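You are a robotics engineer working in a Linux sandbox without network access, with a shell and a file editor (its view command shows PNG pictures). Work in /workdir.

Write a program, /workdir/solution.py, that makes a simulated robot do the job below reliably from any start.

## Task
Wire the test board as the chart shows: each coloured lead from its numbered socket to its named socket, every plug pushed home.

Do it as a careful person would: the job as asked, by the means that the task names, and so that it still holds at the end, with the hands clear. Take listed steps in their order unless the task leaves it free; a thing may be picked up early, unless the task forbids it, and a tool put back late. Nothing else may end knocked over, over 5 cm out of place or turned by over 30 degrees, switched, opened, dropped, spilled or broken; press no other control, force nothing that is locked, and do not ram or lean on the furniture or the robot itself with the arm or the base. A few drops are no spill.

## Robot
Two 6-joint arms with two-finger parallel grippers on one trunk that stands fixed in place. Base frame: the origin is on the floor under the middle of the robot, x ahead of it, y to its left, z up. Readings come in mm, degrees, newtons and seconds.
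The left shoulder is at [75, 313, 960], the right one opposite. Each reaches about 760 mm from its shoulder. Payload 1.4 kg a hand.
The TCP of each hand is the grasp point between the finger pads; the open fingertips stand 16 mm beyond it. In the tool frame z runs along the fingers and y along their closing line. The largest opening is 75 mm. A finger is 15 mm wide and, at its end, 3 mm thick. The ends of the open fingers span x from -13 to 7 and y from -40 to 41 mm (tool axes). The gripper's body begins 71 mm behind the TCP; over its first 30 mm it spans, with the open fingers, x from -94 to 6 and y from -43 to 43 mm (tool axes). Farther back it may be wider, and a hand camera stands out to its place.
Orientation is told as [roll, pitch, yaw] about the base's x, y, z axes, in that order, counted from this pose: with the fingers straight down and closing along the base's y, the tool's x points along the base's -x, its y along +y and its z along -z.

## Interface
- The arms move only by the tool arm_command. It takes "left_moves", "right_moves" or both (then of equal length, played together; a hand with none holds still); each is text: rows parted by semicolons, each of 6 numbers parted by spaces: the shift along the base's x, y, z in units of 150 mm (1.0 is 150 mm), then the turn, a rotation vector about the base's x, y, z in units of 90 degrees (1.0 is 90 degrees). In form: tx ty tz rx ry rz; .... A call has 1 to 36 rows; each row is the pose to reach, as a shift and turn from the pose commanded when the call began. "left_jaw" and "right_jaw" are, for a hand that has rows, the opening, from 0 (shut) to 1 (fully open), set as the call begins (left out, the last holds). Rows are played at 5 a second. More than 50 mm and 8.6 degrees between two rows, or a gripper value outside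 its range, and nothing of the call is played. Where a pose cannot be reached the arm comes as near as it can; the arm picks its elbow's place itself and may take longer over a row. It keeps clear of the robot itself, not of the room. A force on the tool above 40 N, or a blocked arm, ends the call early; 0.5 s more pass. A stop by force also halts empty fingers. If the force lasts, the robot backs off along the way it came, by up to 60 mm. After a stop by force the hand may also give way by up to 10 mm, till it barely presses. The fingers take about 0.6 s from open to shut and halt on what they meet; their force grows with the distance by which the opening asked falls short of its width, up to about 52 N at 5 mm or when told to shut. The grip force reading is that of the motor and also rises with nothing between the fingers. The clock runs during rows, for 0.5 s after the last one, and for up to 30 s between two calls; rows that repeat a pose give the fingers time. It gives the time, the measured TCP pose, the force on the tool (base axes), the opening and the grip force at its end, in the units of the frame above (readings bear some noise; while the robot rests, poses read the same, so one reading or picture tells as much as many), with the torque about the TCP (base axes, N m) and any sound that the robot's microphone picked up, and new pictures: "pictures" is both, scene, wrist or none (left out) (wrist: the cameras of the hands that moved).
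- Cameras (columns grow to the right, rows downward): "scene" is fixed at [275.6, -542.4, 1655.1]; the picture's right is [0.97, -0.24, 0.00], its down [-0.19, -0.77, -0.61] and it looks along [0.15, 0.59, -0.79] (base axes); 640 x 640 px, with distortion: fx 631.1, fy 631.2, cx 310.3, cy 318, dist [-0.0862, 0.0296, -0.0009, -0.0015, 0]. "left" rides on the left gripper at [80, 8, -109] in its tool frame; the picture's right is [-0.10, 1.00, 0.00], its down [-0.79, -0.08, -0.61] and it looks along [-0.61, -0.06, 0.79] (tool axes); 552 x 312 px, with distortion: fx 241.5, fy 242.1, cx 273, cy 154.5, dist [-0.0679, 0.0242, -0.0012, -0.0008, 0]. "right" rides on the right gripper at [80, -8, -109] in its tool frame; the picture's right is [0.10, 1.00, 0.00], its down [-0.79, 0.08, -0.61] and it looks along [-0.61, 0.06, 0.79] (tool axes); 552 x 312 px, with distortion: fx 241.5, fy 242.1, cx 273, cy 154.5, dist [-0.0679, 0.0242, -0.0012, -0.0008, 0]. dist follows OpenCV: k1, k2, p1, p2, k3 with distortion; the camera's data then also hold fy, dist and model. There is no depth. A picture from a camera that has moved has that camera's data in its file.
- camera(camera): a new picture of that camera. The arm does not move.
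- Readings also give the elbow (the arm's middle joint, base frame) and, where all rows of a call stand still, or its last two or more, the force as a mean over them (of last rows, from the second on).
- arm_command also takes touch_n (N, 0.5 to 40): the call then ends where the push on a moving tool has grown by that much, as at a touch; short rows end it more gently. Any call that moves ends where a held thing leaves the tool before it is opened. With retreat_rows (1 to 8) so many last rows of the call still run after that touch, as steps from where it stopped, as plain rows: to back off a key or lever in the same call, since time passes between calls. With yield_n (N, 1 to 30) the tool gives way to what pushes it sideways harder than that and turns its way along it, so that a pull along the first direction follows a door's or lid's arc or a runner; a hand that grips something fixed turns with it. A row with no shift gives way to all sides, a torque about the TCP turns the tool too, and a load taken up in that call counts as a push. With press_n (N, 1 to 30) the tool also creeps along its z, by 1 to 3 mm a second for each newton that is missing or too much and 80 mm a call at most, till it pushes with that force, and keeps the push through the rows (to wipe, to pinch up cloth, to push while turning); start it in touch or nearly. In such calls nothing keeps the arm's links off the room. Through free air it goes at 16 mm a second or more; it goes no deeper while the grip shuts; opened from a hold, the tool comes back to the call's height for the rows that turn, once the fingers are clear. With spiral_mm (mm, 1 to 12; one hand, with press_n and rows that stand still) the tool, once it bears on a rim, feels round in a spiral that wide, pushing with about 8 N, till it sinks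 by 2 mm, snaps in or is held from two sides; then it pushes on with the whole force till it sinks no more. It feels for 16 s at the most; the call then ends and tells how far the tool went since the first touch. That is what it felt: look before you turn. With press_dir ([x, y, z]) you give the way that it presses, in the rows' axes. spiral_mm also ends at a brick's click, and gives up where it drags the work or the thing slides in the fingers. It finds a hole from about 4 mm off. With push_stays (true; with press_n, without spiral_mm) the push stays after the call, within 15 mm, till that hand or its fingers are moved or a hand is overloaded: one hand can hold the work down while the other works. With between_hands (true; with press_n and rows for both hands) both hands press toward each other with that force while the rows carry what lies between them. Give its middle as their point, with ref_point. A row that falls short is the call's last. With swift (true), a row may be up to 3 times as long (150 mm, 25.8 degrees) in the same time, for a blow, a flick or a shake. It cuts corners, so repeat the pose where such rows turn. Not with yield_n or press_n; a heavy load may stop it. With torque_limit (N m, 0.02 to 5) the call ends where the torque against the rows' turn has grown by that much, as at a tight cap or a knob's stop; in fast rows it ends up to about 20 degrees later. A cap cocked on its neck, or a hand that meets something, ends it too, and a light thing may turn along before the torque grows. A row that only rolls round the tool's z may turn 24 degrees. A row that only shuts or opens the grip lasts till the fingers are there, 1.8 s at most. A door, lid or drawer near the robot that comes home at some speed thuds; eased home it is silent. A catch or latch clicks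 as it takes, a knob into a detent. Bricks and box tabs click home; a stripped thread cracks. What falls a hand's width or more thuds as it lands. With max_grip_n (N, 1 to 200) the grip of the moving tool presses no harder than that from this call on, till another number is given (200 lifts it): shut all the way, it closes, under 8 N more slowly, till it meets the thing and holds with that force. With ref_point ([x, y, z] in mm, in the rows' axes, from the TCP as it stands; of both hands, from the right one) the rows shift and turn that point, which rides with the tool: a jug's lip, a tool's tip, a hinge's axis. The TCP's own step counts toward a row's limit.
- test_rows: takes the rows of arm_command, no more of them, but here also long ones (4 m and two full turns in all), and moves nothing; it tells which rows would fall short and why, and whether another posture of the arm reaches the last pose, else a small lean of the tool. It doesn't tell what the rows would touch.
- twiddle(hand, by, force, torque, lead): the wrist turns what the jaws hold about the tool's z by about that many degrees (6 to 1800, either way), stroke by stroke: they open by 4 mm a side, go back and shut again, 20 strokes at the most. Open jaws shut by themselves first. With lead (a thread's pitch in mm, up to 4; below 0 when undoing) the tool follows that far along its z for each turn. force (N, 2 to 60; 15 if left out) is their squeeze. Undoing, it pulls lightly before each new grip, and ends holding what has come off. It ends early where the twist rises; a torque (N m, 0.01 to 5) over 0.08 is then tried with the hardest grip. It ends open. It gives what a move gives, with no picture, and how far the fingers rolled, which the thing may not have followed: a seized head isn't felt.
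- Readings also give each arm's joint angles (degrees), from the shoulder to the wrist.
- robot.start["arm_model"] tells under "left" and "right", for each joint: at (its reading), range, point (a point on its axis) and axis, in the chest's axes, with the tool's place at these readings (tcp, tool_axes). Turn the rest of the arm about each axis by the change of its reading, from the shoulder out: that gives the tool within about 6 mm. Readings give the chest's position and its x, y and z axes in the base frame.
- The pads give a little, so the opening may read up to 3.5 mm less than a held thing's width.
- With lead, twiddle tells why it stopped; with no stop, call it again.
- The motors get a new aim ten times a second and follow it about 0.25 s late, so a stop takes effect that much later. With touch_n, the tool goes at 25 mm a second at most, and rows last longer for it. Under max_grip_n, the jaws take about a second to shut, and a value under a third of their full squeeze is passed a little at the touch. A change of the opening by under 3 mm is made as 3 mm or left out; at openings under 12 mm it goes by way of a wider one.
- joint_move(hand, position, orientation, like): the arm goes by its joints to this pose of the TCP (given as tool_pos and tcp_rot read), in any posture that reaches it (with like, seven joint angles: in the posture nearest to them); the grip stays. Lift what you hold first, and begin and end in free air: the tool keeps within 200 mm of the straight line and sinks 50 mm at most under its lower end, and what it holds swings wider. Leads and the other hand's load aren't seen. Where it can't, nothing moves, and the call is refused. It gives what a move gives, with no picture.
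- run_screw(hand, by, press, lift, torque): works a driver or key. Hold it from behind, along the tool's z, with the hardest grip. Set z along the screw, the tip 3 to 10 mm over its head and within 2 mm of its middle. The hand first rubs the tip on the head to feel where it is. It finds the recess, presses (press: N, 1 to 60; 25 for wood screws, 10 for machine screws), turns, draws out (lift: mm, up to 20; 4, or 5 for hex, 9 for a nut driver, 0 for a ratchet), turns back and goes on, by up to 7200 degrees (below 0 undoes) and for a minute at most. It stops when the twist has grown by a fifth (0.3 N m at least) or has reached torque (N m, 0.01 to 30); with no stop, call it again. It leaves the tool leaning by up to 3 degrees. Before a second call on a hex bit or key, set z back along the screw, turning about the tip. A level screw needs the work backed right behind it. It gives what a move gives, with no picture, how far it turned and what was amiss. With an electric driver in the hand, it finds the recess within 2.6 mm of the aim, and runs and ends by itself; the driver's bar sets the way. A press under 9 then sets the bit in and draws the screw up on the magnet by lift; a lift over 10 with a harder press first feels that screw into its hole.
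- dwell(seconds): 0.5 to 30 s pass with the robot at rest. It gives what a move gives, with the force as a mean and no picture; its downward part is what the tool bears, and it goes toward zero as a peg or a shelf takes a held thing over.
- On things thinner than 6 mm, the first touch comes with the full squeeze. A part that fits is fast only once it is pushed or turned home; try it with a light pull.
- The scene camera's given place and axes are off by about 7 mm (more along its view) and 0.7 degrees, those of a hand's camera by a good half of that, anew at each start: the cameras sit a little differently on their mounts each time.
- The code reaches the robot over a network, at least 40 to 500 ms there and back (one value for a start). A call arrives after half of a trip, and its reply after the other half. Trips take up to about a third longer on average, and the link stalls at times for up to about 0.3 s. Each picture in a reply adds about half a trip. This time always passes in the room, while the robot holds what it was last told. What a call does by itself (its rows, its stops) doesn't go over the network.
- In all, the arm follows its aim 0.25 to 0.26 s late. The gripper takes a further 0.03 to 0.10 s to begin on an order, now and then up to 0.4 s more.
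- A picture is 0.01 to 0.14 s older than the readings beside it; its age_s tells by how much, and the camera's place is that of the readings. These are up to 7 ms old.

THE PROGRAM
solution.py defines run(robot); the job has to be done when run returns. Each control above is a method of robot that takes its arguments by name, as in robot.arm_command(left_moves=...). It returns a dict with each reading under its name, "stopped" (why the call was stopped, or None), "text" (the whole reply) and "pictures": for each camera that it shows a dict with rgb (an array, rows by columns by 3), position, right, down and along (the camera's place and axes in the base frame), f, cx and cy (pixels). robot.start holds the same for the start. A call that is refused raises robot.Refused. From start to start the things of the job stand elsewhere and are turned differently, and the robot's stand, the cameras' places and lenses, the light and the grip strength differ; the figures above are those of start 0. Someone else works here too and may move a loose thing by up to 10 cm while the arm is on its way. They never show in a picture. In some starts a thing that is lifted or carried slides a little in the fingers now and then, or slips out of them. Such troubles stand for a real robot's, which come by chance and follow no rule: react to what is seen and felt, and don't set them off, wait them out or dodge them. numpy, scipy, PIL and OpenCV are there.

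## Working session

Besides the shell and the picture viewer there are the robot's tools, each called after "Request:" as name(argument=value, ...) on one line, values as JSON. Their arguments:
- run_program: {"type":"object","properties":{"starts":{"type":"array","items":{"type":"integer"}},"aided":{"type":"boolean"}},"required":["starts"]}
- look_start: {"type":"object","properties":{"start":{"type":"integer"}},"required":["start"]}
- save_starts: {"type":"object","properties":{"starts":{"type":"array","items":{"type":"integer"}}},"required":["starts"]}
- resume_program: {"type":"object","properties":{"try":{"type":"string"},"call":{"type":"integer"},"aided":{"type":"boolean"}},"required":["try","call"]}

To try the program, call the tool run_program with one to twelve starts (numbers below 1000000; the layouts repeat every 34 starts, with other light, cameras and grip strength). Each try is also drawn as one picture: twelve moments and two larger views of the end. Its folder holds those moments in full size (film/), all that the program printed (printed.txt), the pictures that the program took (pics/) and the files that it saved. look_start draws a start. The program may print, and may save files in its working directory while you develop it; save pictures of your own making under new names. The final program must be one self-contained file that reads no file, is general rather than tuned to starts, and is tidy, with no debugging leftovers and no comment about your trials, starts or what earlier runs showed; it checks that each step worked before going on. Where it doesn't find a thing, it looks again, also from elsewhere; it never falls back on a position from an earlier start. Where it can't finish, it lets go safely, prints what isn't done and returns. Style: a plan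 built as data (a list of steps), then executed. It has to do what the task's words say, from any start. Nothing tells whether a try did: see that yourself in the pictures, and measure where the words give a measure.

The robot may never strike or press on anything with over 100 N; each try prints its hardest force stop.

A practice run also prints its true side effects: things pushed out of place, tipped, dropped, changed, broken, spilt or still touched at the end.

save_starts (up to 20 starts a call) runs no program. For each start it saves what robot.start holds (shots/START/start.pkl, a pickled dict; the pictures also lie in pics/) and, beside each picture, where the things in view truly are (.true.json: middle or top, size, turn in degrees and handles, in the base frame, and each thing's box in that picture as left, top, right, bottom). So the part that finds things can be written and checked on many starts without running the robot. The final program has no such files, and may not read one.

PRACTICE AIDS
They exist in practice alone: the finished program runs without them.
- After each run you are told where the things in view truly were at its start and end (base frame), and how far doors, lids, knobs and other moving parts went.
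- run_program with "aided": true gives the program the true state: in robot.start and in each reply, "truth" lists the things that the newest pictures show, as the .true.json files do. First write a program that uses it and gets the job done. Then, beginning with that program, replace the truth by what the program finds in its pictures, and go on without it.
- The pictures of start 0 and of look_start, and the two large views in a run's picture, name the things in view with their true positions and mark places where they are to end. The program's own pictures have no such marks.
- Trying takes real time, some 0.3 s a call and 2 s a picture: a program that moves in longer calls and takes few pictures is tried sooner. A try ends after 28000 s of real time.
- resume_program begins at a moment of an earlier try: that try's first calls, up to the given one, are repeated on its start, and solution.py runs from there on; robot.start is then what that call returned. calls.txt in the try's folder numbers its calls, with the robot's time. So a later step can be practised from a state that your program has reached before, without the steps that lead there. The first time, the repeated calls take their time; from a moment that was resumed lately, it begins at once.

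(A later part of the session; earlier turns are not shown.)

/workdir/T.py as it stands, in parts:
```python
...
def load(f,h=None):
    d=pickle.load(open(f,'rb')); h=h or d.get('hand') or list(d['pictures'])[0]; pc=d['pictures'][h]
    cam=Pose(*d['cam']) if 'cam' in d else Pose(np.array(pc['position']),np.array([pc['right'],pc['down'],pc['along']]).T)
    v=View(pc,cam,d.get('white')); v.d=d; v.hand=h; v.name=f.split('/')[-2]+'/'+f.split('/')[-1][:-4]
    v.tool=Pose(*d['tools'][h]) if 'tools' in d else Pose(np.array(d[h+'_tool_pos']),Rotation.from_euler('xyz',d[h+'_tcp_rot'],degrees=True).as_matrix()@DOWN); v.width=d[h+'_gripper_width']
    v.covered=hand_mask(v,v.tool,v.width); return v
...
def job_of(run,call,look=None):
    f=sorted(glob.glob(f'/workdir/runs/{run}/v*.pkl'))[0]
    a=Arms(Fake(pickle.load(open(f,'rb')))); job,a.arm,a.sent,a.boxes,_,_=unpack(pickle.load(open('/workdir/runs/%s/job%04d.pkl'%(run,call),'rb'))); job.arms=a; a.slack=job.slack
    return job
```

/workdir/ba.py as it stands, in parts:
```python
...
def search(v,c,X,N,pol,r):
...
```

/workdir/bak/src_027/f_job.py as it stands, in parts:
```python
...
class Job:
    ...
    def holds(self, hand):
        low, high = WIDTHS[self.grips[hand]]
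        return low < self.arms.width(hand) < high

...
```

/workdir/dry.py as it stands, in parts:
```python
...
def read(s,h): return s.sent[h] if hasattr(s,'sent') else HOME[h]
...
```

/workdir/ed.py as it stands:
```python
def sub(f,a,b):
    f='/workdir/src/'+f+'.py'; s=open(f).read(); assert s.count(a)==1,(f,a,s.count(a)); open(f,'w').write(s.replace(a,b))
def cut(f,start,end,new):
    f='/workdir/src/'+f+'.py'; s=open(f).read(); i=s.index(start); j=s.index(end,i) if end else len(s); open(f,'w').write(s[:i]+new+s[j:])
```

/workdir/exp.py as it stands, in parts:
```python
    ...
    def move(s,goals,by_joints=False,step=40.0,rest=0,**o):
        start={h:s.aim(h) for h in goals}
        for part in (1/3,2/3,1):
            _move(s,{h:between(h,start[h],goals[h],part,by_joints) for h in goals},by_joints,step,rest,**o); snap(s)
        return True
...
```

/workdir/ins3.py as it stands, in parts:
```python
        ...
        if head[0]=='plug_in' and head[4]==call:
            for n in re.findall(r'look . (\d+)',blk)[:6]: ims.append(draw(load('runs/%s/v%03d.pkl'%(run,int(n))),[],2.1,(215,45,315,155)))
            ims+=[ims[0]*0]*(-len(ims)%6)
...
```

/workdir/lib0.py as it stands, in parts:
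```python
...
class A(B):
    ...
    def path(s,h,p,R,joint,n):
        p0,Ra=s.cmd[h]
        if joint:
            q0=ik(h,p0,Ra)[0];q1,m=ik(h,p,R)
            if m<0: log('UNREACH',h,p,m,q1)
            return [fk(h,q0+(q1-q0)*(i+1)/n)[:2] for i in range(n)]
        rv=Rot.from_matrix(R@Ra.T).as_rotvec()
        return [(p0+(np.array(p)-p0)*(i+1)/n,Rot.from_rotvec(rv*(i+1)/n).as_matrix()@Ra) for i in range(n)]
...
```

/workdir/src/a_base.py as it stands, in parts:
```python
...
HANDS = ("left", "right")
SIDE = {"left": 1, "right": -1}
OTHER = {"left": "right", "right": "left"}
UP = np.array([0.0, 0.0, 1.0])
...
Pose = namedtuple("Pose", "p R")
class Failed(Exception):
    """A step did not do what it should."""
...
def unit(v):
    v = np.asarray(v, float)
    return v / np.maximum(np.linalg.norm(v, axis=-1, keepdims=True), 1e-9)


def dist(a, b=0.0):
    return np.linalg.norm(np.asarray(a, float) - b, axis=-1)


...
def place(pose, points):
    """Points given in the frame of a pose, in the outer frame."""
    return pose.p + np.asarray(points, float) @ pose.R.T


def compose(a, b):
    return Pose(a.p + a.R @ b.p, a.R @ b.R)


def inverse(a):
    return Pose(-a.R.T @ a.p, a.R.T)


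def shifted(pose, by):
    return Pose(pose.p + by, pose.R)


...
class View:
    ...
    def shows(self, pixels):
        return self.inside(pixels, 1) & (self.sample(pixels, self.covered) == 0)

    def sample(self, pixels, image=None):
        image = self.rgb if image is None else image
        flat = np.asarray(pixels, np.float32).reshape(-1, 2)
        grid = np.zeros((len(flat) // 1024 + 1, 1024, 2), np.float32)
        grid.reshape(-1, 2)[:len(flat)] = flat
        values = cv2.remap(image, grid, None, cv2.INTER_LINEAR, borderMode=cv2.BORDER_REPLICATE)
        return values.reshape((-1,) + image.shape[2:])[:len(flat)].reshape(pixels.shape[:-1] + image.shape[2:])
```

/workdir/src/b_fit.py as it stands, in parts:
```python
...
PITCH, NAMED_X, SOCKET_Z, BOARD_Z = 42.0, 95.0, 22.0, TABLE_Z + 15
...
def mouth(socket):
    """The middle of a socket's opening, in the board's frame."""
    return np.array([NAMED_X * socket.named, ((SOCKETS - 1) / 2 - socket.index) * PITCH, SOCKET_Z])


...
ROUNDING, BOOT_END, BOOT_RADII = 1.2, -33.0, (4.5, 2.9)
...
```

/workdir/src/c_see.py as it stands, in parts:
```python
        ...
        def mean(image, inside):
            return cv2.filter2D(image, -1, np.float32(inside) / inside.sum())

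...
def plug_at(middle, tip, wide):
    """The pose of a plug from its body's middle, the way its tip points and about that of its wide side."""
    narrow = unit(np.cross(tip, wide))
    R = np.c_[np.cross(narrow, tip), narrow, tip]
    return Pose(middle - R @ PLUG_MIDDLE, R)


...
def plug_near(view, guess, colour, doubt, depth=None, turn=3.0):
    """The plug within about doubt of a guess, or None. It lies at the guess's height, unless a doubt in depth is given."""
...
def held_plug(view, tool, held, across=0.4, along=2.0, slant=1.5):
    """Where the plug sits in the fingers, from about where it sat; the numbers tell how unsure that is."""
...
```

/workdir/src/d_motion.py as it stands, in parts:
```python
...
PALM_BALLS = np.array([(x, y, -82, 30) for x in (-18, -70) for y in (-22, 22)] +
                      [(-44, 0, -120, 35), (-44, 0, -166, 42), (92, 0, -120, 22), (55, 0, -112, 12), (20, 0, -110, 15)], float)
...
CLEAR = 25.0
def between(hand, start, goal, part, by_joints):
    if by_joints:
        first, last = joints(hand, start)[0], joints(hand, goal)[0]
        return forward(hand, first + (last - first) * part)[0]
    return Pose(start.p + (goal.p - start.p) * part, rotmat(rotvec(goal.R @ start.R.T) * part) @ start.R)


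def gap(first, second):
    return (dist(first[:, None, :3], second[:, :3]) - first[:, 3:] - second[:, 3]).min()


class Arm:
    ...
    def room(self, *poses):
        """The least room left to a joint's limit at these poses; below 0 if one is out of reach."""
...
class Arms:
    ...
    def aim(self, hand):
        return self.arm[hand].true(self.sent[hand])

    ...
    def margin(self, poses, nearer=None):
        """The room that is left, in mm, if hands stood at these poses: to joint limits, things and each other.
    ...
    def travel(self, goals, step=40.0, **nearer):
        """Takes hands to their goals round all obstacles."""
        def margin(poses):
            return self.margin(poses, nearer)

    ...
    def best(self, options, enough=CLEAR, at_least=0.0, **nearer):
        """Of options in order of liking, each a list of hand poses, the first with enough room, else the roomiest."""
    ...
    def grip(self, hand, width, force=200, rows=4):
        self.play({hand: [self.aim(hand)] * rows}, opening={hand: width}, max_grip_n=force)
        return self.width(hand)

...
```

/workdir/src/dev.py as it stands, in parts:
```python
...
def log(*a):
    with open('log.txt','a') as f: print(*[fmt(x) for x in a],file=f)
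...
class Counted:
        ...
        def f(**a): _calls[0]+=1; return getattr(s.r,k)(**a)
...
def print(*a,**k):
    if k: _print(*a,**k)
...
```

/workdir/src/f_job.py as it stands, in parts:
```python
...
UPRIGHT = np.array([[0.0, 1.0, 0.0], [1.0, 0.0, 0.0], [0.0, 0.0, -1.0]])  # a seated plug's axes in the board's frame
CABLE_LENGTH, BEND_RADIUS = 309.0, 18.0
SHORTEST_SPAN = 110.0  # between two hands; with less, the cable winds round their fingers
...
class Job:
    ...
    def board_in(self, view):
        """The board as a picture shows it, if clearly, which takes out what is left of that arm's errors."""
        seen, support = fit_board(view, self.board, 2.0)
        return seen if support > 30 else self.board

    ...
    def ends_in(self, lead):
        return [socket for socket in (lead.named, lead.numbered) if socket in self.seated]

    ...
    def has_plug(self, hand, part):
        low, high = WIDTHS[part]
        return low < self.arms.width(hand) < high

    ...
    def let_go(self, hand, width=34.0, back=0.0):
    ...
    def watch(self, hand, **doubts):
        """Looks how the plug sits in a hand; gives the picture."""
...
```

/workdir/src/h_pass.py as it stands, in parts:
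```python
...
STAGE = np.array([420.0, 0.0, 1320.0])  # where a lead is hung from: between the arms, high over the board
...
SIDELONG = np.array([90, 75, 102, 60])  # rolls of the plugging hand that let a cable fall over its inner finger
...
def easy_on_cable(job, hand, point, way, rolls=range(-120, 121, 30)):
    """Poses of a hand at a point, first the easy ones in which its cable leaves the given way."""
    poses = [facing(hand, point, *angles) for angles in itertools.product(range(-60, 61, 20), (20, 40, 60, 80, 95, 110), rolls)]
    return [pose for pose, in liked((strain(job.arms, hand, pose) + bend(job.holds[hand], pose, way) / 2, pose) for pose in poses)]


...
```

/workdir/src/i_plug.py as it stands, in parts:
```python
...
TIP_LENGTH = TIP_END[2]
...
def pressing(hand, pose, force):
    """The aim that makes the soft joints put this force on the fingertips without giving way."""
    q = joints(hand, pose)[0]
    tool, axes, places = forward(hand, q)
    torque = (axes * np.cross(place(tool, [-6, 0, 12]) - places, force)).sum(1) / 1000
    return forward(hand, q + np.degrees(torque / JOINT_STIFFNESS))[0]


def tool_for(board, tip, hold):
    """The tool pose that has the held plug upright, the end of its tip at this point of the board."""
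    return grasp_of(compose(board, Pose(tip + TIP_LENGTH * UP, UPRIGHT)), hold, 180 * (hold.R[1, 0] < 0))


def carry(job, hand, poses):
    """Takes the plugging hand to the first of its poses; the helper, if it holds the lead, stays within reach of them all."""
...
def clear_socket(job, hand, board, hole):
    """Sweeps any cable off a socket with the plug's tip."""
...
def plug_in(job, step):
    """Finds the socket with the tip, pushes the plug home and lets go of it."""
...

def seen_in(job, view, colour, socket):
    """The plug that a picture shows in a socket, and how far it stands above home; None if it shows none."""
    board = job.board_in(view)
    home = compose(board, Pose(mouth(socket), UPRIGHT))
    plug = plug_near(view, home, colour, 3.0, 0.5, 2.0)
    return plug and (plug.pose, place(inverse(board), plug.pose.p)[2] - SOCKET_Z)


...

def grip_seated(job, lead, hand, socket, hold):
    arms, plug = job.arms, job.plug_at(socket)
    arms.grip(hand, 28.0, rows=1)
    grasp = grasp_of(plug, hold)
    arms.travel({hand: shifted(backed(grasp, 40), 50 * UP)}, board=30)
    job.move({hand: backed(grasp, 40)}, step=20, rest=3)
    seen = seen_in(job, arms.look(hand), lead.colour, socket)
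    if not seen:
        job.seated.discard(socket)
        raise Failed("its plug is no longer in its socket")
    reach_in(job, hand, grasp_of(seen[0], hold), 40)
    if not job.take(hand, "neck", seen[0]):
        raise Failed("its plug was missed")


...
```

```bash
cd /workdir; cat > ins4.py <<'E'
import re,sys,numpy as np
R=[]
for run in sys.argv[1:]:
    for blk in open('/workdir/runs/%s/log.txt'%run).read().split('KEEP ')[1:]:
        head=blk.split('\n')[0].split()
        if head[0]!='plug_in': continue
        errs=[];last=None;foot=None;hov=None;e0=None;good=None;rnd=0
        for l in blk.split('\n'):
            m=re.search(r' err (\[.*?\]) F (\[.*?\])',l)
            if m: errs.append((eval(m[1]),eval(m[2])))
            if l.startswith('held_plug') and hov is None: hov=errs[-1][0]; errs=[]
            if l.startswith('lower'):
                at=eval(re.search(r'at (\[.*?\])',l)[1]); b=eval(l.split('bears')[1])
                if e0 is None: e0=errs[0][0]; e1=errs[-3][0] if len(errs)>2 else e0; lev=b
                last=at; errs=[]
            if l.startswith('footing') and foot is None: foot=eval(l.split('s ',1)[1])
            if l.startswith('clear_s'): rnd+=1
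            if l.startswith('push_home') and 'True' in l: good=last
        if good and rnd==0: print(run[-2:],head[1][:2],head[2][0],head[4],'hover',hov,'at5',e0,'pre',e1,'lev',lev,'foot',foot[:2],'good',good[:2]); R.append((hov[0],e0[0],e1[0],foot[0],good[0],e0[2],lev))
R=np.array(R); print('good+hover',np.mean(R[:,4]+R[:,0]),np.std(R[:,4]+R[:,0]),'good+at5',np.mean(R[:,4]+R[:,1]),np.std(R[:,4]+R[:,1]),'good+foot',np.mean(R[:,4]+R[:,3]),np.std(R[:,4]+R[:,3]),'lev+ez',np.mean(R[:,5]+R[:,6]),np.std(R[:,5]+R[:,6]))
E
python3 ins4.py 039_start0 039_start4 039_start13 039_start30
```

```text
t0 gr l 106 hover [-0.3, 0.7, 1.9] at5 [0.9, 0.6, 1.6] pre [-0.9, 0.5, 1.2] lev -2.0 foot [-0.4, 5.9] good [-1.0, -0.9]
t0 gr l 162 hover [0.2, -0.1, 2.3] at5 [0.7, -1.1, 2.2] pre [-0.7, -0.4, 0.4] lev -1.3 foot [1.2, 4.8] good [-1.2, 0.2]
t0 ye r 342 hover [0.1, -0.1, 2.2] at5 [0.6, 0.6, 1.3] pre [-0.5, 1.5, 1.5] lev -2.7 foot [1.4, -5.3] good [-0.0, 0.3]
t0 re l 421 hover [-0.7, 0.0, 0.5] at5 [-0.6, 0.0, 2.4] pre [-0.1, 0.7, 1.8] lev -1.3 foot [2.0, 6.0] good [-2.0, -1.0]
t0 re l 468 hover [-0.8, -1.2, -0.4] at5 [-0.0, 1.2, 0.2] pre [0.3, 0.3, 1.0] lev -1.3 foot [2.2, 4.0] good [-2.2, 1.0]
t0 or l 857 hover [-0.5, 1.0, 0.7] at5 [-1.2, -1.0, 2.7] pre [0.3, -0.9, 2.1] lev -2.0 foot [0.9, 3.7] good [-3.7, 1.3]
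t0 wh l 976 hover [-0.0, -0.5, 3.3] at5 [0.8, 0.4, 2.0] pre [0.2, 0.2, 3.3] lev -4.1 foot [2.9, 5.6] good [-1.5, -0.6]
t0 bl l 1167 hover [-0.4, -0.5, 3.7] at5 [-0.4, -0.1, 3.2] pre [-0.7, -0.6, 1.7] lev -1.3 foot [1.4, 4.0] good [-1.4, 1.0]
t0 bl l 1211 hover [2.6, -0.2, 2.7] at5 [2.8, -0.5, 3.6] pre [1.8, 0.1, 3.1] lev -4.1 foot [3.4, 4.4] good [-0.6, 0.6]
t0 pu l 1403 hover [2.2, -1.0, 4.2] at5 [0.5, -1.2, 1.5] pre [0.8, -0.6, 3.4] lev -2.0 foot [5.4, 4.0] good [-4.0, 1.0]
t0 pu l 1455 hover [1.7, -0.5, 1.3] at5 [0.2, 0.5, 3.5] pre [0.0, 0.2, 3.4] lev -3.4 foot [3.5, 5.4] good [-3.5, -0.4]
t4 gr l 101 hover [-1.5, -0.3, 1.1] at5 [-0.9, 0.5, 0.3] pre [-1.1, -0.3, 0.5] lev -0.6 foot [-0.4, 6.1] good [0.4, -1.1]
t4 gr l 144 hover [-0.6, -1.0, 0.6] at5 [-1.3, -1.5, 1.1] pre [-1.6, -1.2, 0.7] lev 2.2 foot [2.6, 3.7] good [-2.6, 1.3]
t4 ye l 216 hover [-0.9, -0.1, 2.1] at5 [-0.4, 0.8, 1.7] pre [-0.2, 0.5, 1.3] lev -2.0 foot [2.3, 4.6] good [-2.3, 0.4]
t4 ye l 261 hover [-1.1, 1.1, 0.1] at5 [-0.5, 0.6, 0.4] pre [0.1, 1.1, 0.0] lev -0.6 foot [2.0, 6.6] good [-2.0, -1.6]
t4 re l 337 hover [-1.5, -0.5, 1.4] at5 [-1.1, 0.5, 1.0] pre [-0.3, 0.7, 1.2] lev 0.8 foot [5.2, 4.4] good [-5.2, 0.6]
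t4 re l 379 hover [-0.8, -0.6, 0.4] at5 [0.0, -0.6, 0.1] pre [-0.8, -0.7, 0.2] lev -0.6 foot [1.2, 5.1] good [0.2, -0.1]
t4 br l 460 hover [-0.2, 1.5, 0.9] at5 [-2.0, 1.1, 0.7] pre [-1.6, 0.1, 0.6] lev 0.1 foot [3.2, 5.5] good [-4.6, -0.5]
t4 br l 510 hover [0.4, 0.9, 1.3] at5 [-0.1, 0.1, 0.9] pre [0.1, -0.0, 0.8] lev 2.2 foot [6.5, 4.4] good [-5.1, 0.6]
t4 or l 594 hover [0.4, 0.7, 0.6] at5 [1.8, -1.0, 1.8] pre [1.5, -1.3, 2.6] lev -0.6 foot [5.6, 4.2] good [-8.4, 0.8]
t4 or l 831 hover [0.3, 0.0, 0.5] at5 [0.6, -0.6, 1.6] pre [0.2, 0.1, 1.2] lev -0.6 foot [1.5, 5.2] good [-1.5, -0.2]
t4 wh l 955 hover [-0.3, 0.7, 2.2] at5 [0.5, 1.0, 2.5] pre [1.3, 1.1, 2.4] lev -2.7 foot [3.5, 6.2] good [-3.5, -1.2]
t4 wh l 1167 hover [2.0, 0.6, 3.3] at5 [1.5, 0.6, 3.3] pre [1.3, 1.2, 2.5] lev -0.6 foot [6.9, 6.0] good [-6.9, -1.0]
13 gr l 108 hover [-0.1, -0.4, 0.3] at5 [-0.0, -0.1, 1.3] pre [-0.6, 0.5, 1.0] lev -2.7 foot [-1.3, 3.6] good [1.3, 1.4]
13 gr l 155 hover [-0.6, 0.6, 1.3] at5 [-0.7, 0.0, 1.3] pre [-0.9, -0.0, 1.0] lev -2.0 foot [0.2, 5.5] good [-1.6, -0.5]
13 ye r 249 hover [0.5, -1.4, 2.6] at5 [-0.3, -1.3, 2.5] pre [0.2, -1.0, 2.1] lev -3.4 foot [1.7, -6.5] good [-4.5, 1.5]
13 ye r 310 hover [-0.3, -0.1, 1.4] at5 [-0.1, 0.6, 1.9] pre [-0.2, 0.6, 0.9] lev -3.4 foot [-1.4, -3.3] good [0.0, -1.7]
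30 gr l 102 hover [-1.1, -0.5, 0.2] at5 [-0.7, -0.4, -0.1] pre [-0.9, -0.3, 0.2] lev -0.6 foot [1.7, 5.2] good [-3.1, -0.2]
good+hover -2.5642857142857145 2.188152235124794 good+at5 -2.496428571428571 2.3887357897995725 good+foot -0.19999999999999998 1.3341664064126333 lev+ez 0.2107142857142857 1.3854703393521242
```

```bash
cd /workdir; for c in 337 510 594 1167; do ./K 039_start4 $c 200 'held_plug|fit_board|footing|lower' | head -6; echo; done; ./K 039_start4 510 200 . 200 | head -24
```

```text
held_plug 42.6 [8.4 0.6 27.1] slant 35.08 lean 0.74 centre [416.8 231.8 813.7]
fit_board 254.48 d [0 -0.2 -2]
lower at [0 5 0] bears 0.8
held_plug 43.2 [8.3 0.6 27.2] slant 34.82 lean 0.96 centre [416.6 237.2 799.2]
fit_board 195.34 d [0.2 0.4 -2.6]
footing [5.2 4.4 -0.3]

held_plug 29.47 [-3.5 0.6 25.3] slant 20.67 lean 0.69 centre [325.5 105.5 815.9]
fit_board 559.41 d [-0.5 -1 0.5]
lower at [0 5 0] bears 2.2
held_plug 36 [-3.6 0.6 25.2] slant 19.3 lean 1.44 centre [324.4 108.1 803.4]
fit_board 551.05 d [-0.5 -0.6 0.2]
footing [6.5 4.4 -0.3]

held_plug 33.4 [8.1 0.1 25.5] slant 35.25 lean 0.93 centre [417.2 274.8 814.2]
fit_board 117.64 d [-0.5 0.8 -1.1]
lower at [0 5 0] bears -0.6
held_plug 33.04 [8.2 0.7 25.8] slant 35.74 lean 0.5 centre [418 279.1 798.1]
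fit_board 81.41 d [-0.2 0.7 -2.8]
footing [5.6 4.2 -0.3]

held_plug 21.33 [-3.9 0.7 27.3] slant 19.77 lean 1.04 centre [329.1 63.1 816]
fit_board 407.19 d [-0.4 -1 0.8]
lower at [0 5 0] bears -0.6
held_plug 30.31 [-4.2 0.7 26.6] slant 19.22 lean 0.8 centre [326.8 67 802.9]
fit_board 343.98 d [-0.9 -1.2 0.3]
footing [6.9 6 -0.3]

KEEPin brown left call 510 real 22:50:30 {left: neck}
mv l [314.3 103.3 856.5] [-0.2 -20.8 1.1] err [1.4 -0.3 0.9] F [-2.69 2.14 -0.11] w 15.1
mv l [313.9 103.1 856] [-0.3 -20.7 1.4] err [1 -0.5 0.4] F [0.37 -0.45 0.16] w 15
mv l [313.3 104.5 826.9] [-0.2 -20.6 1.6] err [0.4 0.9 1.3] F [-0.13 -0.33 1.3] w 15
look l 107
held_plug 29.47 [-3.5 0.6 25.3] slant 20.67 lean 0.69 centre [325.5 105.5 815.9]
fit_board 559.41 d [-0.5 -1 0.5]
mv l [312.3 107.2 816.1] [-0.2 -20.6 1.8] err [-0.1 0.1 0.9] F [-0.8 -0.3 1.6] w 15
mv l [312.4 107.2 815.7] [-0.2 -20.6 1.8] err [-0 0.1 1.2] F [-0.6 -0.4 0.9] w 15
mv l [312.5 107.1 814.6] [-0.2 -20.6 1.8] err [0.1 -0 0.8] F [-0.3 0 3.2] w 15
mv l [312.5 107.1 814.6] [-0.2 -20.6 1.8] err [0.1 -0 1.5] F [-1.3 -0.9 3.8] w 15
mv l [312.4 107.2 814.2] [-0.2 -20.6 1.8] err [0 0.1 1.8] F [-0.6 -0.1 7.3] w 15
lower at [0 5 0] bears 2.2
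look l 108
held_plug 36 [-3.6 0.6 25.2] slant 19.3 lean 1.44 centre [324.4 108.1 803.4]
fit_board 551.05 d [-0.5 -0.6 0.2]
footing [6.5 4.4 -0.3]
mv l [305.2 103.1 816.4] [-0.3 -20.6 1.4] err [-0.8 0.6 0.5] F [-0.3 -0.1 1] w 15
mv l [305.7 103 813.6] [-0.3 -20.6 1.4] err [-0.3 0.5 0.5] F [-1.4 0.9 4.8] w 15
lower at [-6.5 0.6 0] bears 2.9
mv l [307 102.2 816.8] [-0.3 -20.6 1.6] err [-0.4 -0.3 0.9] F [0.8 0.3 1.8] w 15
mv l [307.3 102.4 813.6] [-0.4 -20.6 1.7] err [-0.1 -0.1 0.5] F [0.7 -0.9 2.5] w 15
mv l [307.3 102.4 813.6] [-0.4 -20.6 1.7] err [-0.1 -0.1 1.2] F [0.5 -1.4 2.3] w 15
mv l [306.9 102 812.7] [-0.4 -20.6 1.6] err [-0.5 -0.5 1] F [-2 0.6 4.3] w 15
```

```bash
cd /workdir; cat > ins5.py <<'E'
import re,sys,numpy as np
for run in sys.argv[1:]:
    for blk in open('/workdir/runs/%s/log.txt'%run).read().split('KEEP ')[1:]:
        head=blk.split('\n')[0].split()
        if head[0]!='plug_in': continue
        rows=[];prev=[]
        for l in blk.split('\n'):
            m=re.search(r'mv \w t \S+ (\[.*?\]) (\[.*?\]) err (\[.*?\]) F (\[.*?\])',l)
            if m: rows.append((eval(m[1]),eval(m[4]),'snap' in l))
            if l.startswith('lower'): prev=rows[-1]; rows=[]
            if l.startswith('push_home'):
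                print(run[-2:],head[1][:2],head[4],l.split()[-1][0],'f%.0f'%prev[1][2],' '.join('%.1f/%.0f%s'%(prev[0][2]-p[2],f[2],'*'*s) for p,f,s in rows[:-1]))
E
python3 ins5.py 039_start0 039_start4 039_start13 | cut -c1-170
```

```text
t0 gr 106 T f4 2.5/6 5.4/10 6.7/13 11.7/11*
t0 gr 162 T f4 2.9/7 5.5/10 7.3/15 11.0/12*
t0 ye 249 T f4 3.3/6 5.0/9 7.2/12 11.9/12*
t0 ye 342 T f4 2.2/9 4.9/9 6.8/13 11.1/10*
t0 re 421 T f2 2.6/7 4.8/7 7.2/11 9.0/13 13.6/14*
t0 re 468 T f3 2.5/8 5.4/11 7.3/15 11.4/10*
t0 br 557 T f4 2.0/8 4.3/9 6.4/12 11.5/11*
t0 br 644 T f4 2.4/5 4.0/8 5.0/11 7.4/14 11.4/14*
t0 or 761 T f4 2.5/9 5.2/9 7.1/11 11.0/11*
t0 or 857 T f2 2.0/6 4.3/6 6.4/11 8.4/15 12.2/13*
t0 wh 976 T f4 1.3/7 5.2/10 6.9/13 11.5/12*
t0 wh 1029 F f1 2.6/9 3.8/12 4.8/16 5.8/20 8.5/23 10.7/25 13.7/25 15.6/28 16.6/32
t0 wh 1029 T f2 3.2/6 5.0/8 6.8/12 8.7/15 9.6/18 12.5/21 14.2/22 17.4/25 21.4/26 23.5/29*
t0 bl 1167 T f2 2.8/8 4.4/8 7.6/11 12.6/10*
t0 bl 1211 T f3 1.2/4 2.9/7 6.1/11 9.5/12 11.9/13*
t0 pu 1403 T f2 3.1/8 5.3/9 7.5/13 9.5/13 13.4/14*
t0 pu 1455 T f4 4.1/6 5.1/9 6.7/13 11.5/13*
t4 gr 101 T f3 1.9/6 3.8/7 6.1/12 8.4/10 11.2/11*
t4 gr 144 T f4 1.6/11 3.7/12 5.1/14 7.2/16 9.7/14*
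t4 ye 216 T f4 3.1/5 4.2/9 5.8/12 9.1/10*
t4 ye 261 T f2 3.2/6 4.6/8 6.1/13 9.7/10*
t4 re 337 T f4 2.1/8 4.6/10 6.6/16 9.5/10*
t4 re 379 T f4 2.8/8 4.3/12 6.1/11 8.8/10*
t4 br 460 T f4 3.9/5 5.2/9 6.9/11 11.4/10*
t4 br 510 T f4 3.0/7 4.6/13 7.2/9 9.2/11*
t4 or 594 T f3 1.6/3 3.5/9 6.4/10 8.2/16 10.6/13 12.6/13*
t4 or 651 F f4 3.3/7 3.9/10 5.0/13 6.8/14 7.8/20 10.3/23 12.2/25 12.8/30
t4 or 831 T f4 1.0/8 2.4/17 3.1/22 5.0/21 7.0/23 8.9/22 11.2/24 13.1/24*
t4 wh 955 T f5 2.0/7 4.0/11 8.4/11*
t4 wh 1008 F f4 1.9/7 3.6/8 5.1/12 6.4/15 7.8/20 9.2/24 11.3/25 13.1/26 15.1/31
t4 wh 1008 F f5 1.7/5 3.5/10 4.4/15 5.6/20 6.6/23 8.3/24 11.6/25 12.6/30
t4 wh 1167 T f4 1.4/6 2.9/7 4.6/12 5.7/15 9.6/12*
13 gr 108 T f3 2.9/7 5.0/10 6.1/12 10.9/11*
13 gr 155 T f4 2.0/8 4.3/10 6.4/16 10.4/12*
13 ye 249 T f4 4.1/7 5.8/10 6.8/13 11.4/12*
13 ye 310 T f4 1.8/6 3.0/10 5.7/11 8.0/16 11.0/17 13.4/18*
13 re 392 T f3 2.4/6 4.9/8 7.1/13 11.1/9*
```

```bash
cd /workdir; cat vm.py | head -30; for c in 162 1211 1455; do ./K 039_start0 $c 300 'look' | head -1 | cut -c1-60;  ./K 039_start0 $c 300 'look' | tail -1 | cut -c1-160; done; ./K 039_start0 1487 30 look
```

```text
import sys,pickle,cv2,numpy as np
out,cols,k=sys.argv[1],int(sys.argv[2]),float(sys.argv[3]); ims=[]
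for f in sys.argv[4:]:
    d=pickle.load(open(f,'rb')); im=np.ascontiguousarray(d['pictures'][d['hand']]['rgb'][::-1,::-1,::-1]); im=cv2.resize(im,None,fx=k,fy=k,interpolation=cv2.INTER_AREA if k<1 else cv2.INTER_CUBIC)
    cv2.putText(im,f.split('/')[-2][:3]+'/'+f.split('/')[-1][1:4]+d['hand'][0],(2,12),0,.45,(255,0,255),1); ims.append(im)
ims+=[ims[0]*0]*(-len(ims)%cols)
cv2.imwrite(out,np.vstack([np.hstack(ims[i:i+cols]) for i in range(0,len(ims),cols)]))
look l 42 [green [482 163 815] 89 1]
look l 44
look l 203 [blue [455 30 774] -77 37 blue [483 122 815] -92 
look l 205
look l 255 [purple [444 -106 770] 105 54 purple [483 38 812]
look l 257
```

```bash
cd /workdir; r=runs/039_start0; python3 vm.py v/m1.png 2 1.2 $r/v042.pkl $r/v044.pkl $r/v203.pkl $r/v205.pkl $r/v255.pkl $r/v257.pkl; ls $r/v*.pkl | tail -2
```

```text
runs/039_start0/v257.pkl
runs/039_start0/v258.pkl
```

View /workdir/v/m1.png

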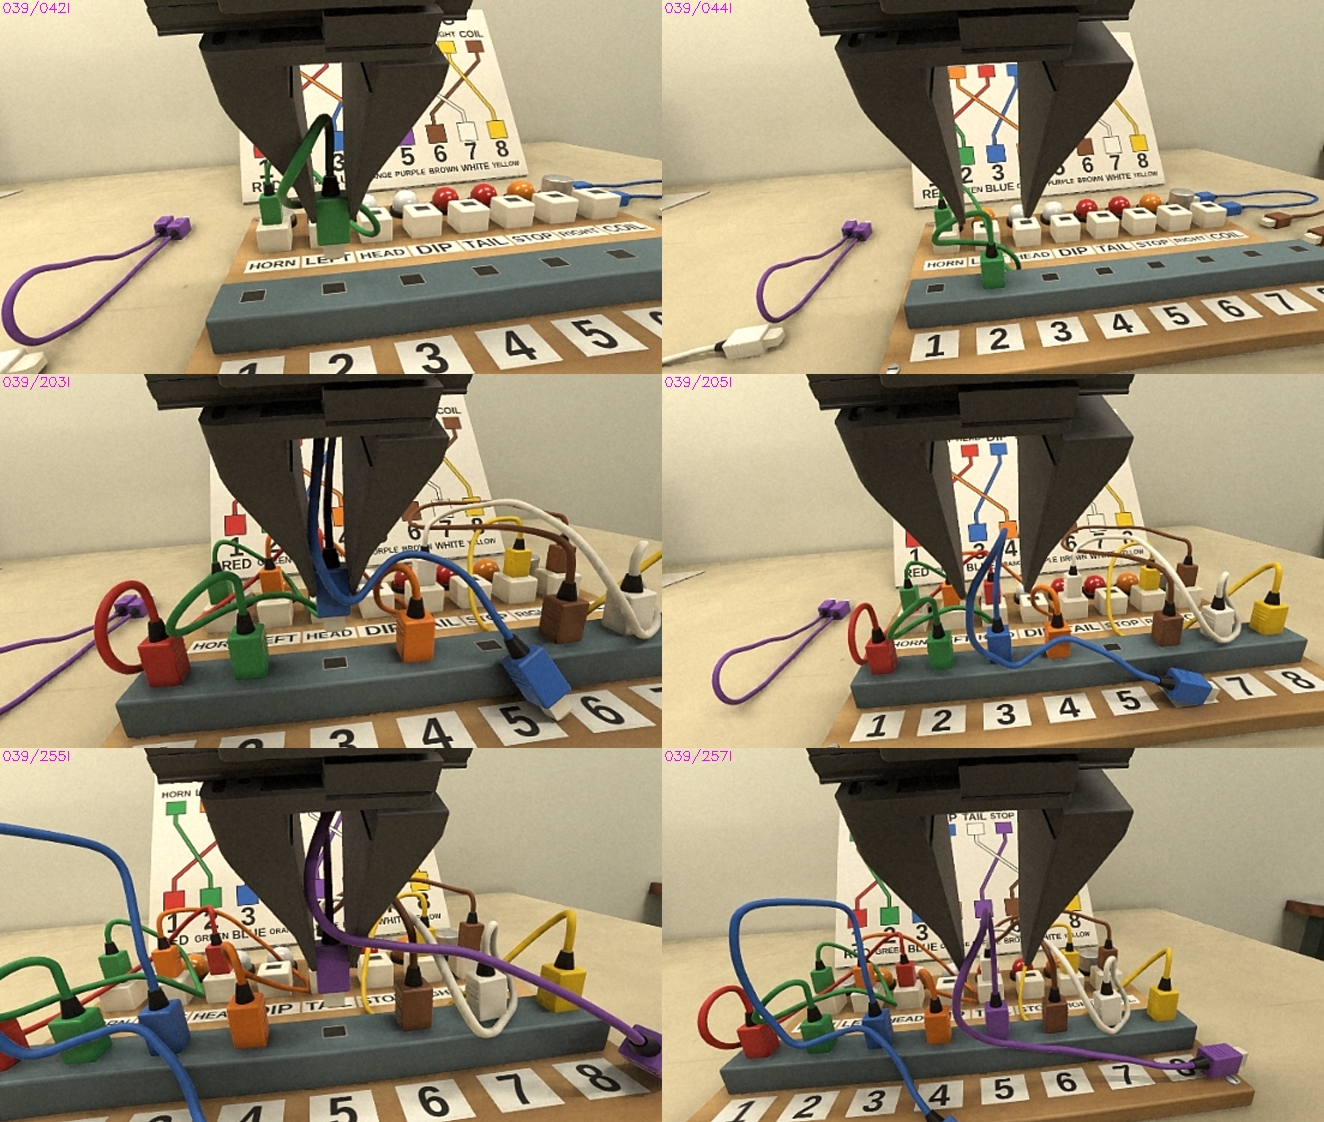

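```bash
cd /workdir; cp -r src bak/src_039; cat > /tmp/e.py <<'E'
import sys; sys.path.insert(0,'/workdir')
from ed import sub,cut
cut('i_plug','def carry(','def clear_socket(','''def carry(job, hand, poses):
    """Takes the plugging hand to the first of its poses.

    A helper that holds the lead's other end swings round from below the hand to its inner side, and keeps the cable
    stretched all the way: a slack one would fall over the hand.
    """
    arms, helper = job.arms, OTHER[hand]

    def pair(pose, way, R):
        boot = job.boot(hand, pose) + STRETCHED * unit(way)
        return {hand: pose, helper: Pose(boot - job.boot(helper, Pose(np.zeros(3), R)), R)}

    if helper not in job.grips:
        return job.travel({hand: poses[0]}, step=25, board=30)
    first = job.boot(helper, arms.aim(helper)) - job.boot(hand, arms.aim(hand))
    job.move({helper: shifted(arms.aim(helper), -unit(first) * np.clip(dist(first) - STRETCHED, 0, 40))}, step=20)
    ways = [unit([x, SIDE[helper], z]) for z in (0.3, 0.5, 0.8) for x in (0.1, -0.15, -0.4)]
    ends = (pair(poses[0], way, other.R)[helper] for way in ways
            for other in easy_on_cable(job, helper, poses[0].p + (STRETCHED + 30) * way, -way)[:8])
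    goals = arms.best(([{hand: pose, helper: end} for pose in poses] for end in ends),
                      enough=min(CLEAR, 4 * arms.arm[hand].room(*poses)) - 1, board=30)[0]
    starts, last = {name: arms.aim(name) for name in HANDS}, job.boot(helper, goals[helper]) - job.boot(hand, poses[0])
    for part in (0.25, 0.5, 0.75):
        halfway = ([between(name, starts[name], goals[name], part, by_joints) for name in (hand, helper)] for by_joints in (False, True))
        stop = max((pair(shifted(pose, up * UP), (1 - part) * unit(first) + part * unit(last), other.R)
                    for pose, other in halfway for up in (0, 50)), key=lambda stop: min(arms.margin(stop), CLEAR))
        if arms.margin(stop) > 10:
            job.travel(stop, step=25, rest=0)
    job.travel(goals, step=25, board=30)


def lower(job, hand, board, point, hold, height):
    """Lowers the tip on a point of the board, from a height on, until it bears on the socket or sticks in it.

    It always comes the same way, so that the joints' friction puts it off by the same amount. Gives the height
    that it took, and the last pose in which it hardly pressed.
    """
    def at(z):
        return tool_for(board, point + z * UP, hold)

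    arms = job.arms
    job.move({hand: shifted(arms.aim(hand), (at(15).p - arms.aim(hand).p) * UP)}, step=12)
    job.move({hand: at(15)}, step=12)
    job.move({hand: at(height)}, step=3, rest=1)
    free, push = min(arms.force(hand)[2], 3.0), 0.0
    while push < 6 and height > -14:
        if push < 3:
            light = arms.pose(hand)
        height -= 1.2 if push < 3 else 0.7
        job.move({hand: at(height)}, rest=1)
        push = arms.force(hand)[2] - free
    return height, light


def footing(job, hand, view, tool):
    """Where on the board a tip stood that bore on a socket. The picture gives the line of sight, the touch the rest."""
    frame = inverse(job.board_in(view))
    plug = compose(tool, held_plug(view, tool, job.holds[hand]).pose)
    eye, tip = place(frame, [view.pose.p, place(plug, TIP_LENGTH * UP)])
    return eye + (tip - eye) * (SOCKET_Z - 0.3 - eye[2]) / (tip[2] - eye[2])


def push_home(job, hand, start, limit):
    """Pushes a plug on, deeper and harder while keeping it from jamming sideways; tells whether it snapped home."""
    arms, deeper, force = job.arms, 2.0, 7.0
    while deeper < 18 and arms.force(hand)[2] < limit:
        job.move({hand: pressing(hand, shifted(start, -deeper * UP), -force * UP)}, step=20, rest=2)
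        if "snap" in arms.readings["text"]:
            job.move({hand: pressing(hand, shifted(start, (arms.pose(hand).p - start.p + 2.5) * UP), -2 * UP)}, step=20, rest=1)
            return True
        sideways = np.clip(arms.force(hand) @ job.board.R[:, 0], -6, 6)
        deeper, force = deeper + 1.6 + 0.2 * sideways, force + 2.4 - 0.3 * sideways
    job.move({hand: start}, step=20)
    return False


''')
cut('i_plug','def plug_in(','# ---------------------------------------------------------------- plugs that are in','''def plug_in(job, step):
    """Sets the tip down on its socket and pushes; where the plug doesn't snap home, a picture tells how far it was off."""
    hand, socket = step.hand, step.socket
    arms, hole, board, miss = job.arms, mouth(socket), job.board, np.array([1.5, 0.0, 0.0])
    carry(job, hand, [tool_for(board, hole + z * UP, job.holds[hand]) for z in (45, -TIP_LENGTH)])
    arms.grip(hand, 0.0)
    for doubt, limit in ((1.5, 17.5), (3.0, 19.0), (5.0, 21.0)):
        job.move({hand: tool_for(board, hole + 15 * UP, job.holds[hand])}, step=12, rest=2)
        view = job.watch(hand, across=1.0, along=3.0, slant=doubt)
        board, height = job.board_in(view), 0.0
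        for anchor in job.ends_in(step.lead):
            if socket_state(job, view, step.lead.colour, anchor) == EMPTY:
                job.seated.discard(anchor)
                raise Failed("its first plug has come out again")
        for aside in (0.0, 0.0, 1.3, -1.3):
            point = hole - miss + [aside, 0, 0]
            height, light = lower(job, hand, board, point, job.holds[hand], height + 5)
            touch = arms.look(hand), arms.pose(hand)
            if push_home(job, hand, light, limit):
                job.seated.add(socket)
                return job.let_go(hand, 28.0, back=80)
            miss += np.clip(footing(job, hand, *touch) - point - miss, -6, 6) * [0.9, 0.9, 0]
            miss = np.clip(miss, -9, 9)
        job.move({hand: shifted(arms.pose(hand), 14 * UP)}, step=8)
        clear_socket(job, hand, board, hole - miss)
    job.grips[hand] = "rear"
    raise Failed("its plug did not go home")


''')
sub('i_plug','STEP_DOWN = 0.7','STRETCHED = 255.0  # between the boots of a lead that has little slack')
sub('d_motion','''    def look(self, hand):''','''    def force(self, hand):
        return np.array(self.readings[hand + "_contact_force"])

    def look(self, hand):''')
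sub('d_motion','''            reply = self.robot.arm_command(**request, **options)
''','''            try:
                reply = self.robot.arm_command(**request, **options)
            except self.robot.Refused as reason:
                raise Failed(f"a move was refused: {reason}")
''')
sub('d_motion','def travel(self, goals, step=40.0, **nearer):','def travel(self, goals, step=40.0, rest=2, **nearer):')
sub('d_motion','step, 2 * (leg[1] is goals))','step, rest * (leg[1] is goals))')
sub('f_job','SHORTEST_SPAN = 110.0','SHORTEST_SPAN = 170.0')
cut('f_job','    def slack(','    def has_plug(','''    def boot(self, hand, pose):
        """Where the cable leaves the plug of a hand that stands at this pose."""
        return place(compose(pose, self.holds[hand]), BOOT_END * UP)

    def slack(self, poses):
        """How much of the cable is to spare with the hands at these poses, and how far a free hand is from it."""
        ends = [compose(poses[hand], hold) for hand, hold in self.holds.items()]
        ends += [self.plug_at(socket) for socket in self.ends_in(self.lead)] if ends else []
        if len(ends) < 2:
            return np.inf
        first, second = (place(end, BOOT_END * UP) for end in ends[:2])
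        way = unit(second - first)
        bends = np.arccos(np.clip([-ends[0].R[:, 2] @ way, ends[1].R[:, 2] @ way], -1, 1))
        spare = CABLE_LENGTH - dist(first, second) - BEND_RADIUS * (bends - np.sin(bends)).sum()
        free = [hand for hand in HANDS if hand not in self.holds]
        if not free:
            return min(spare, dist(first, second) - SHORTEST_SPAN)
        palm = np.c_[place(poses[free[0]], PALM_BALLS[:, :3]), PALM_BALLS[:, 3]]
        return min(spare, gap(np.c_[np.linspace(first, second, 8), np.zeros(8)], palm))

''')
sub('f_job','''    def travel(self, goals, step=30.0, **nearer):
        self.arms.travel(goals, step, **nearer)''','''    def travel(self, goals, step=30.0, **options):
        self.arms.travel(goals, step, **options)''')
sub('h_pass','''                aside = easy_on_cable(job, holder, STAGE + [0, 110 * SIDE[holder], -130], -UP, SIDE[holder] * SIDELONG)
                return job.travel(*arms.best([{holder: pose}] for pose in aside), step=25)
''','''                return
''')
E
python3 /tmp/e.py; cat T.py | head -40
```

```text
# offline helpers
import glob,pickle,time,sys,os
exec(''.join(open(f).read() for f in sorted(glob.glob('/workdir/src/[a-z]_*.py'))))
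np.set_printoptions(precision=1,suppress=True,linewidth=170)
def rpy(R): return Rotation.from_matrix(R@DOWN).as_euler('xyz',degrees=True)
def load(f,h=None):
    d=pickle.load(open(f,'rb')); h=h or d.get('hand') or list(d['pictures'])[0]; pc=d['pictures'][h]
    cam=Pose(*d['cam']) if 'cam' in d else Pose(np.array(pc['position']),np.array([pc['right'],pc['down'],pc['along']]).T)
    v=View(pc,cam,d.get('white')); v.d=d; v.hand=h; v.name=f.split('/')[-2]+'/'+f.split('/')[-1][:-4]
    v.tool=Pose(*d['tools'][h]) if 'tools' in d else Pose(np.array(d[h+'_tool_pos']),Rotation.from_euler('xyz',d[h+'_tcp_rot'],degrees=True).as_matrix()@DOWN); v.width=d[h+'_gripper_width']
    v.covered=hand_mask(v,v.tool,v.width); return v
def draw(v,items=(),k=1.5,box=None,mask=False,text='',gain=1):
    im=np.clip(v.rgb[...,::-1]*gain,0,255).astype(np.uint8)
    x0,y0,x1,y1=box or (0,0,552,312)
    im=cv2.copyMakeBorder(im,200,200,200,200,0)[y0+200:y1+200,x0+200:x1+200]
    im=cv2.resize(im,None,fx=k,fy=k,interpolation=cv2.INTER_CUBIC)
    def P(u): return tuple(int(round(a)) for a in (np.array(u)-[x0,y0]+.5)*k-.5)
    if mask:
        for c in cv2.findContours(v.covered,cv2.RETR_LIST,cv2.CHAIN_APPROX_SIMPLE)[0]: cv2.polylines(im,[np.array([P(u[0]) for u in c])],True,(0,255,255))
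    for it in items:
        if isinstance(it,tuple) and len(it)==2 and callable(it[0]):
            m,ps=it; e=m((ps.R.T@(v.pose.p-ps.p))[None]); pts=e.points[0] if e.points.ndim==3 else e.points
            for u in v.pixels(place(ps,pts[e.weight[0]>.2])): cv2.circle(im,P(u),1,(255,0,255) if m is board_model else (0,255,0),-1)
        else:
            for u in v.pixels(np.atleast_2d(it)): cv2.circle(im,P(u),3,(255,255,0),1)
    im=np.ascontiguousarray(im[::-1,::-1]); cv2.putText(im,v.name+' '+text,(2,12),0,.42,(255,0,255),1); return im
def sheet(ims,cols,out='/workdir/v/m1.png'):
    ims=list(ims); ims+=[ims[0]*0]*(-len(ims)%cols); cv2.imwrite(out,np.vstack([np.hstack(ims[i:i+cols]) for i in range(0,len(ims),cols)]))
def board_of(run): return Pose(*pickle.load(open(f'runs/{run}/state.pkl','rb'))[0])
def whites(run):
    W={}
    for h,n in(('left',6),('right',12)):
        v=load(f'runs/{run}/v{n-2:03d}.pkl'); W[h]=np.median(label_white(v,fit_board(v,board_of(run),6)[0]),0)
    return W
def whites(run):
    b=board_of(run); V=[load(f'runs/{run}/v{n:03d}.pkl') for n in (3,4,5,6,9,10,11,12)]
    return {h:np.median(np.concatenate([label_white(v,fit_board(v,b,6)[0]) for v in V if v.hand==h]),0) for h in HANDS}
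exec(open('/workdir/src/dev.py').read().split('def pack(x)')[1].join(['def pack(x)','']).split('_calls=')[0])
class Fake:
    def __init__(s,d): s.start=d
```

```bash
cd /workdir; sed -n 40,60p T.py; cat > /tmp/e.py <<'E'
import sys; sys.path.insert(0,'/workdir')
from ed import sub,cut
cut('i_plug','def seen_in(','def grip_seated(','''def gapes(view, board, socket):
    """How much darker a socket's opening shows than all of its rim; above GAPING, it is empty."""
    opening = [(0, y, 0) for y in (-3, 0, 3)]
    rim = [(x, y, 0) for x in (-8, 8) for y in (-4, 0, 4)] + [(0, y, 0) for y in (-9, 9)]
    pixels = view.pixels(place(board, mouth(socket) + np.array(opening + rim)))
    shifts = np.array(list(itertools.product((-1.5, 0, 1.5), np.arange(-1.5, 1.6, 0.5))))
    light = view.sample(pixels + shifts[:, None]).mean(-1) + 5
    return (np.sort(light[:, 3:])[:, 1] / light[:, :3].max(1)).max() * view.shows(pixels).all()


def seen_in(view, board, colour, socket):
    """The plug that a picture shows in a socket, and how far it stands above home; None if it shows none."""
    plug = plug_near(view, compose(board, Pose(mouth(socket), UPRIGHT)), colour, 3.0, 0.5, 2.0)
    return plug and (plug.pose, place(inverse(board), plug.pose.p)[2] - SOCKET_Z)


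''')
E
python3 /tmp/e.py; cat > t.py <<'E'
exec(open('T.py').read())
import re,collections
out=collections.defaultdict(list)
for run in sys.argv[1:]:
    for blk in open('runs/%s/log.txt'%run).read().split('KEEP ')[1:]:
        head=blk.split('\n')[0].split()
        if head[0] not in('plug_in','end'): continue
        call=int(head[head.index('call')+1]); job=job_of(run,call); ns=[int(x) for x in re.findall(r'look \w (\d+)',blk)]
        if not ns: continue
        n=ns[0]; v=load('runs/%s/v%03d.pkl'%(run,n)); b=job.board_in(v)
        for l in job.leads:
            for s in (l.named,l.numbered):
                g=gapes(v,b,s); 
                if g==0: continue
                st=s in job.seated; si=seen_in(v,b,l.colour,s)
                out[head[0],st,s.named].append((round(float(g),2),run[-2:],n,l.colour[:2],si and round(si[1],1)))
for k,L in sorted(out.items()):
    L.sort(key=lambda x:x[0]); g=np.array([x[0] for x in L]); print(k,len(L),np.percentile(g,[0,10,25,50,75,90,100]).round(2),'seen',np.mean([x[4] is not None for x in L]).round(2))
    if k[1]: print('   top',L[-7:]); print('   heights',np.percentile([x[4] for x in L if x[4] is not None],[0,5,25,50,75,95,100]))
    else: print('   false seen',[x for x in L if x[4] is not None][:12])
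E
python3 t.py 039_start0 039_start4 039_start13
```

```text
    def __init__(s,d): s.start=d
def job_of(run,call,look=None):
    f=sorted(glob.glob(f'/workdir/runs/{run}/v*.pkl'))[0]
    a=Arms(Fake(pickle.load(open(f,'rb')))); job,a.arm,a.sent,a.boxes,_,_=unpack(pickle.load(open('/workdir/runs/%s/job%04d.pkl'%(run,call),'rb'))); job.arms=a; a.slack=job.slack
    return job
('end', True, False) 5 [0.5 0.6 0.8 0.9 1.  1.1 1.1] seen 1.0
   top [(0.49, 't0', 258, 'wh', np.float64(0.5)), (0.85, 't0', 258, 'ye', np.float64(0.7)), (0.94, 't0', 258, 'or', np.float64(0.1)), (1.03, 't0', 258, 'pu', np.float64(0.8)), (1.08, 't0', 258, 'br', np.float64(0.1))]
   heights [0.1 0.1 0.1 0.5 0.7 0.8 0.8]
('end', True, True) 8 [0.9 1.  1.1 1.1 1.6 3.6 5. ] seen 0.62
   top [(1.07, 't0', 258, 'wh', np.float64(0.3)), (1.08, 't0', 258, 're', np.float64(0.2)), (1.09, 't0', 258, 'ye', np.float64(0.8)), (1.11, 't0', 258, 'gr', None), (1.12, 't0', 258, 'br', np.float64(0.6)), (3.06, 't0', 258, 'pu', None), (4.98, 't0', 258, 'bl', None)]
   heights [-1.1 -0.8  0.2  0.3  0.6  0.8  0.8]
('plug_in', False, False) 80 [0.7 1.7 1.8 1.9 2.1 2.2 4.7] seen 0.04
   false seen [(1.76, 't4', 65, 'or', np.float64(0.6)), (1.99, 't4', 42, 'br', np.float64(1.7)), (2.08, 't4', 86, 'or', np.float64(2.4))]
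('plug_in', False, True) 138 [0.8 1.8 2.7 3.2 3.6 3.9 4.5] seen 0.1
   false seen [(0.92, 't4', 65, 'br', np.float64(-1.5)), (1.02, '13', 96, 'or', np.float64(2.9)), (1.49, 't0', 69, 'wh', np.float64(1.8)), (1.92, 't4', 65, 're', np.float64(-4.2)), (2.54, 't0', 117, 'wh', np.float64(4.0)), (2.9, '13', 64, 're', np.float64(3.3)), (3.14, '13', 39, 'or', np.float64(1.0)), (3.18, 't4', 125, 'wh', np.float64(-4.3)), (3.21, 't4', 125, 'or', np.float64(0.7)), (3.34, 't0', 83, 'wh', np.float64(-3.7)), (3.5, 't4', 58, 'ye', np.float64(0.8)), (3.84, 't4', 65, 'wh', np.float64(3.6))]
('plug_in', True, False) 39 [0.6 0.7 0.8 0.9 1.  1.  1.3] seen 1.0
   top [(1.03, 't0', 146, 'gr', np.float64(-0.3)), (1.03, 't4', 189, 'br', np.float64(-0.1)), (1.04, 't0', 255, 'br', np.float64(0.3)), (1.05, 't0', 90, 'gr', np.float64(-0.7)), (1.1, 't4', 203, 'br', np.float64(-0.3)), (1.14, 't0', 255, 'bl', np.float64(0.3)), (1.34, 't0', 177, 'br', np.float64(0.4))]
   heights [-0.7 -0.4 -0.2  0.   0.2  1.   1.6]
('plug_in', True, True) 99 [0.5 0.8 0.9 1.  1.1 1.2 3.6] seen 0.94
   top [(1.33, 't0', 146, 'or', np.float64(0.6)), (1.34, 't4', 86, 're', np.float64(0.9)), (1.45, 't0', 203, 'or', np.float64(0.6)), (1.58, 't0', 255, 'gr', np.float64(0.2)), (2.59, 't0', 255, 'pu', None), (3.24, 't0', 255, 'bl', None), (3.61, 't0', 248, 'bl', None)]
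   heights [-1.9 -0.2  0.1  0.4  0.8  1.5  2.4]
```

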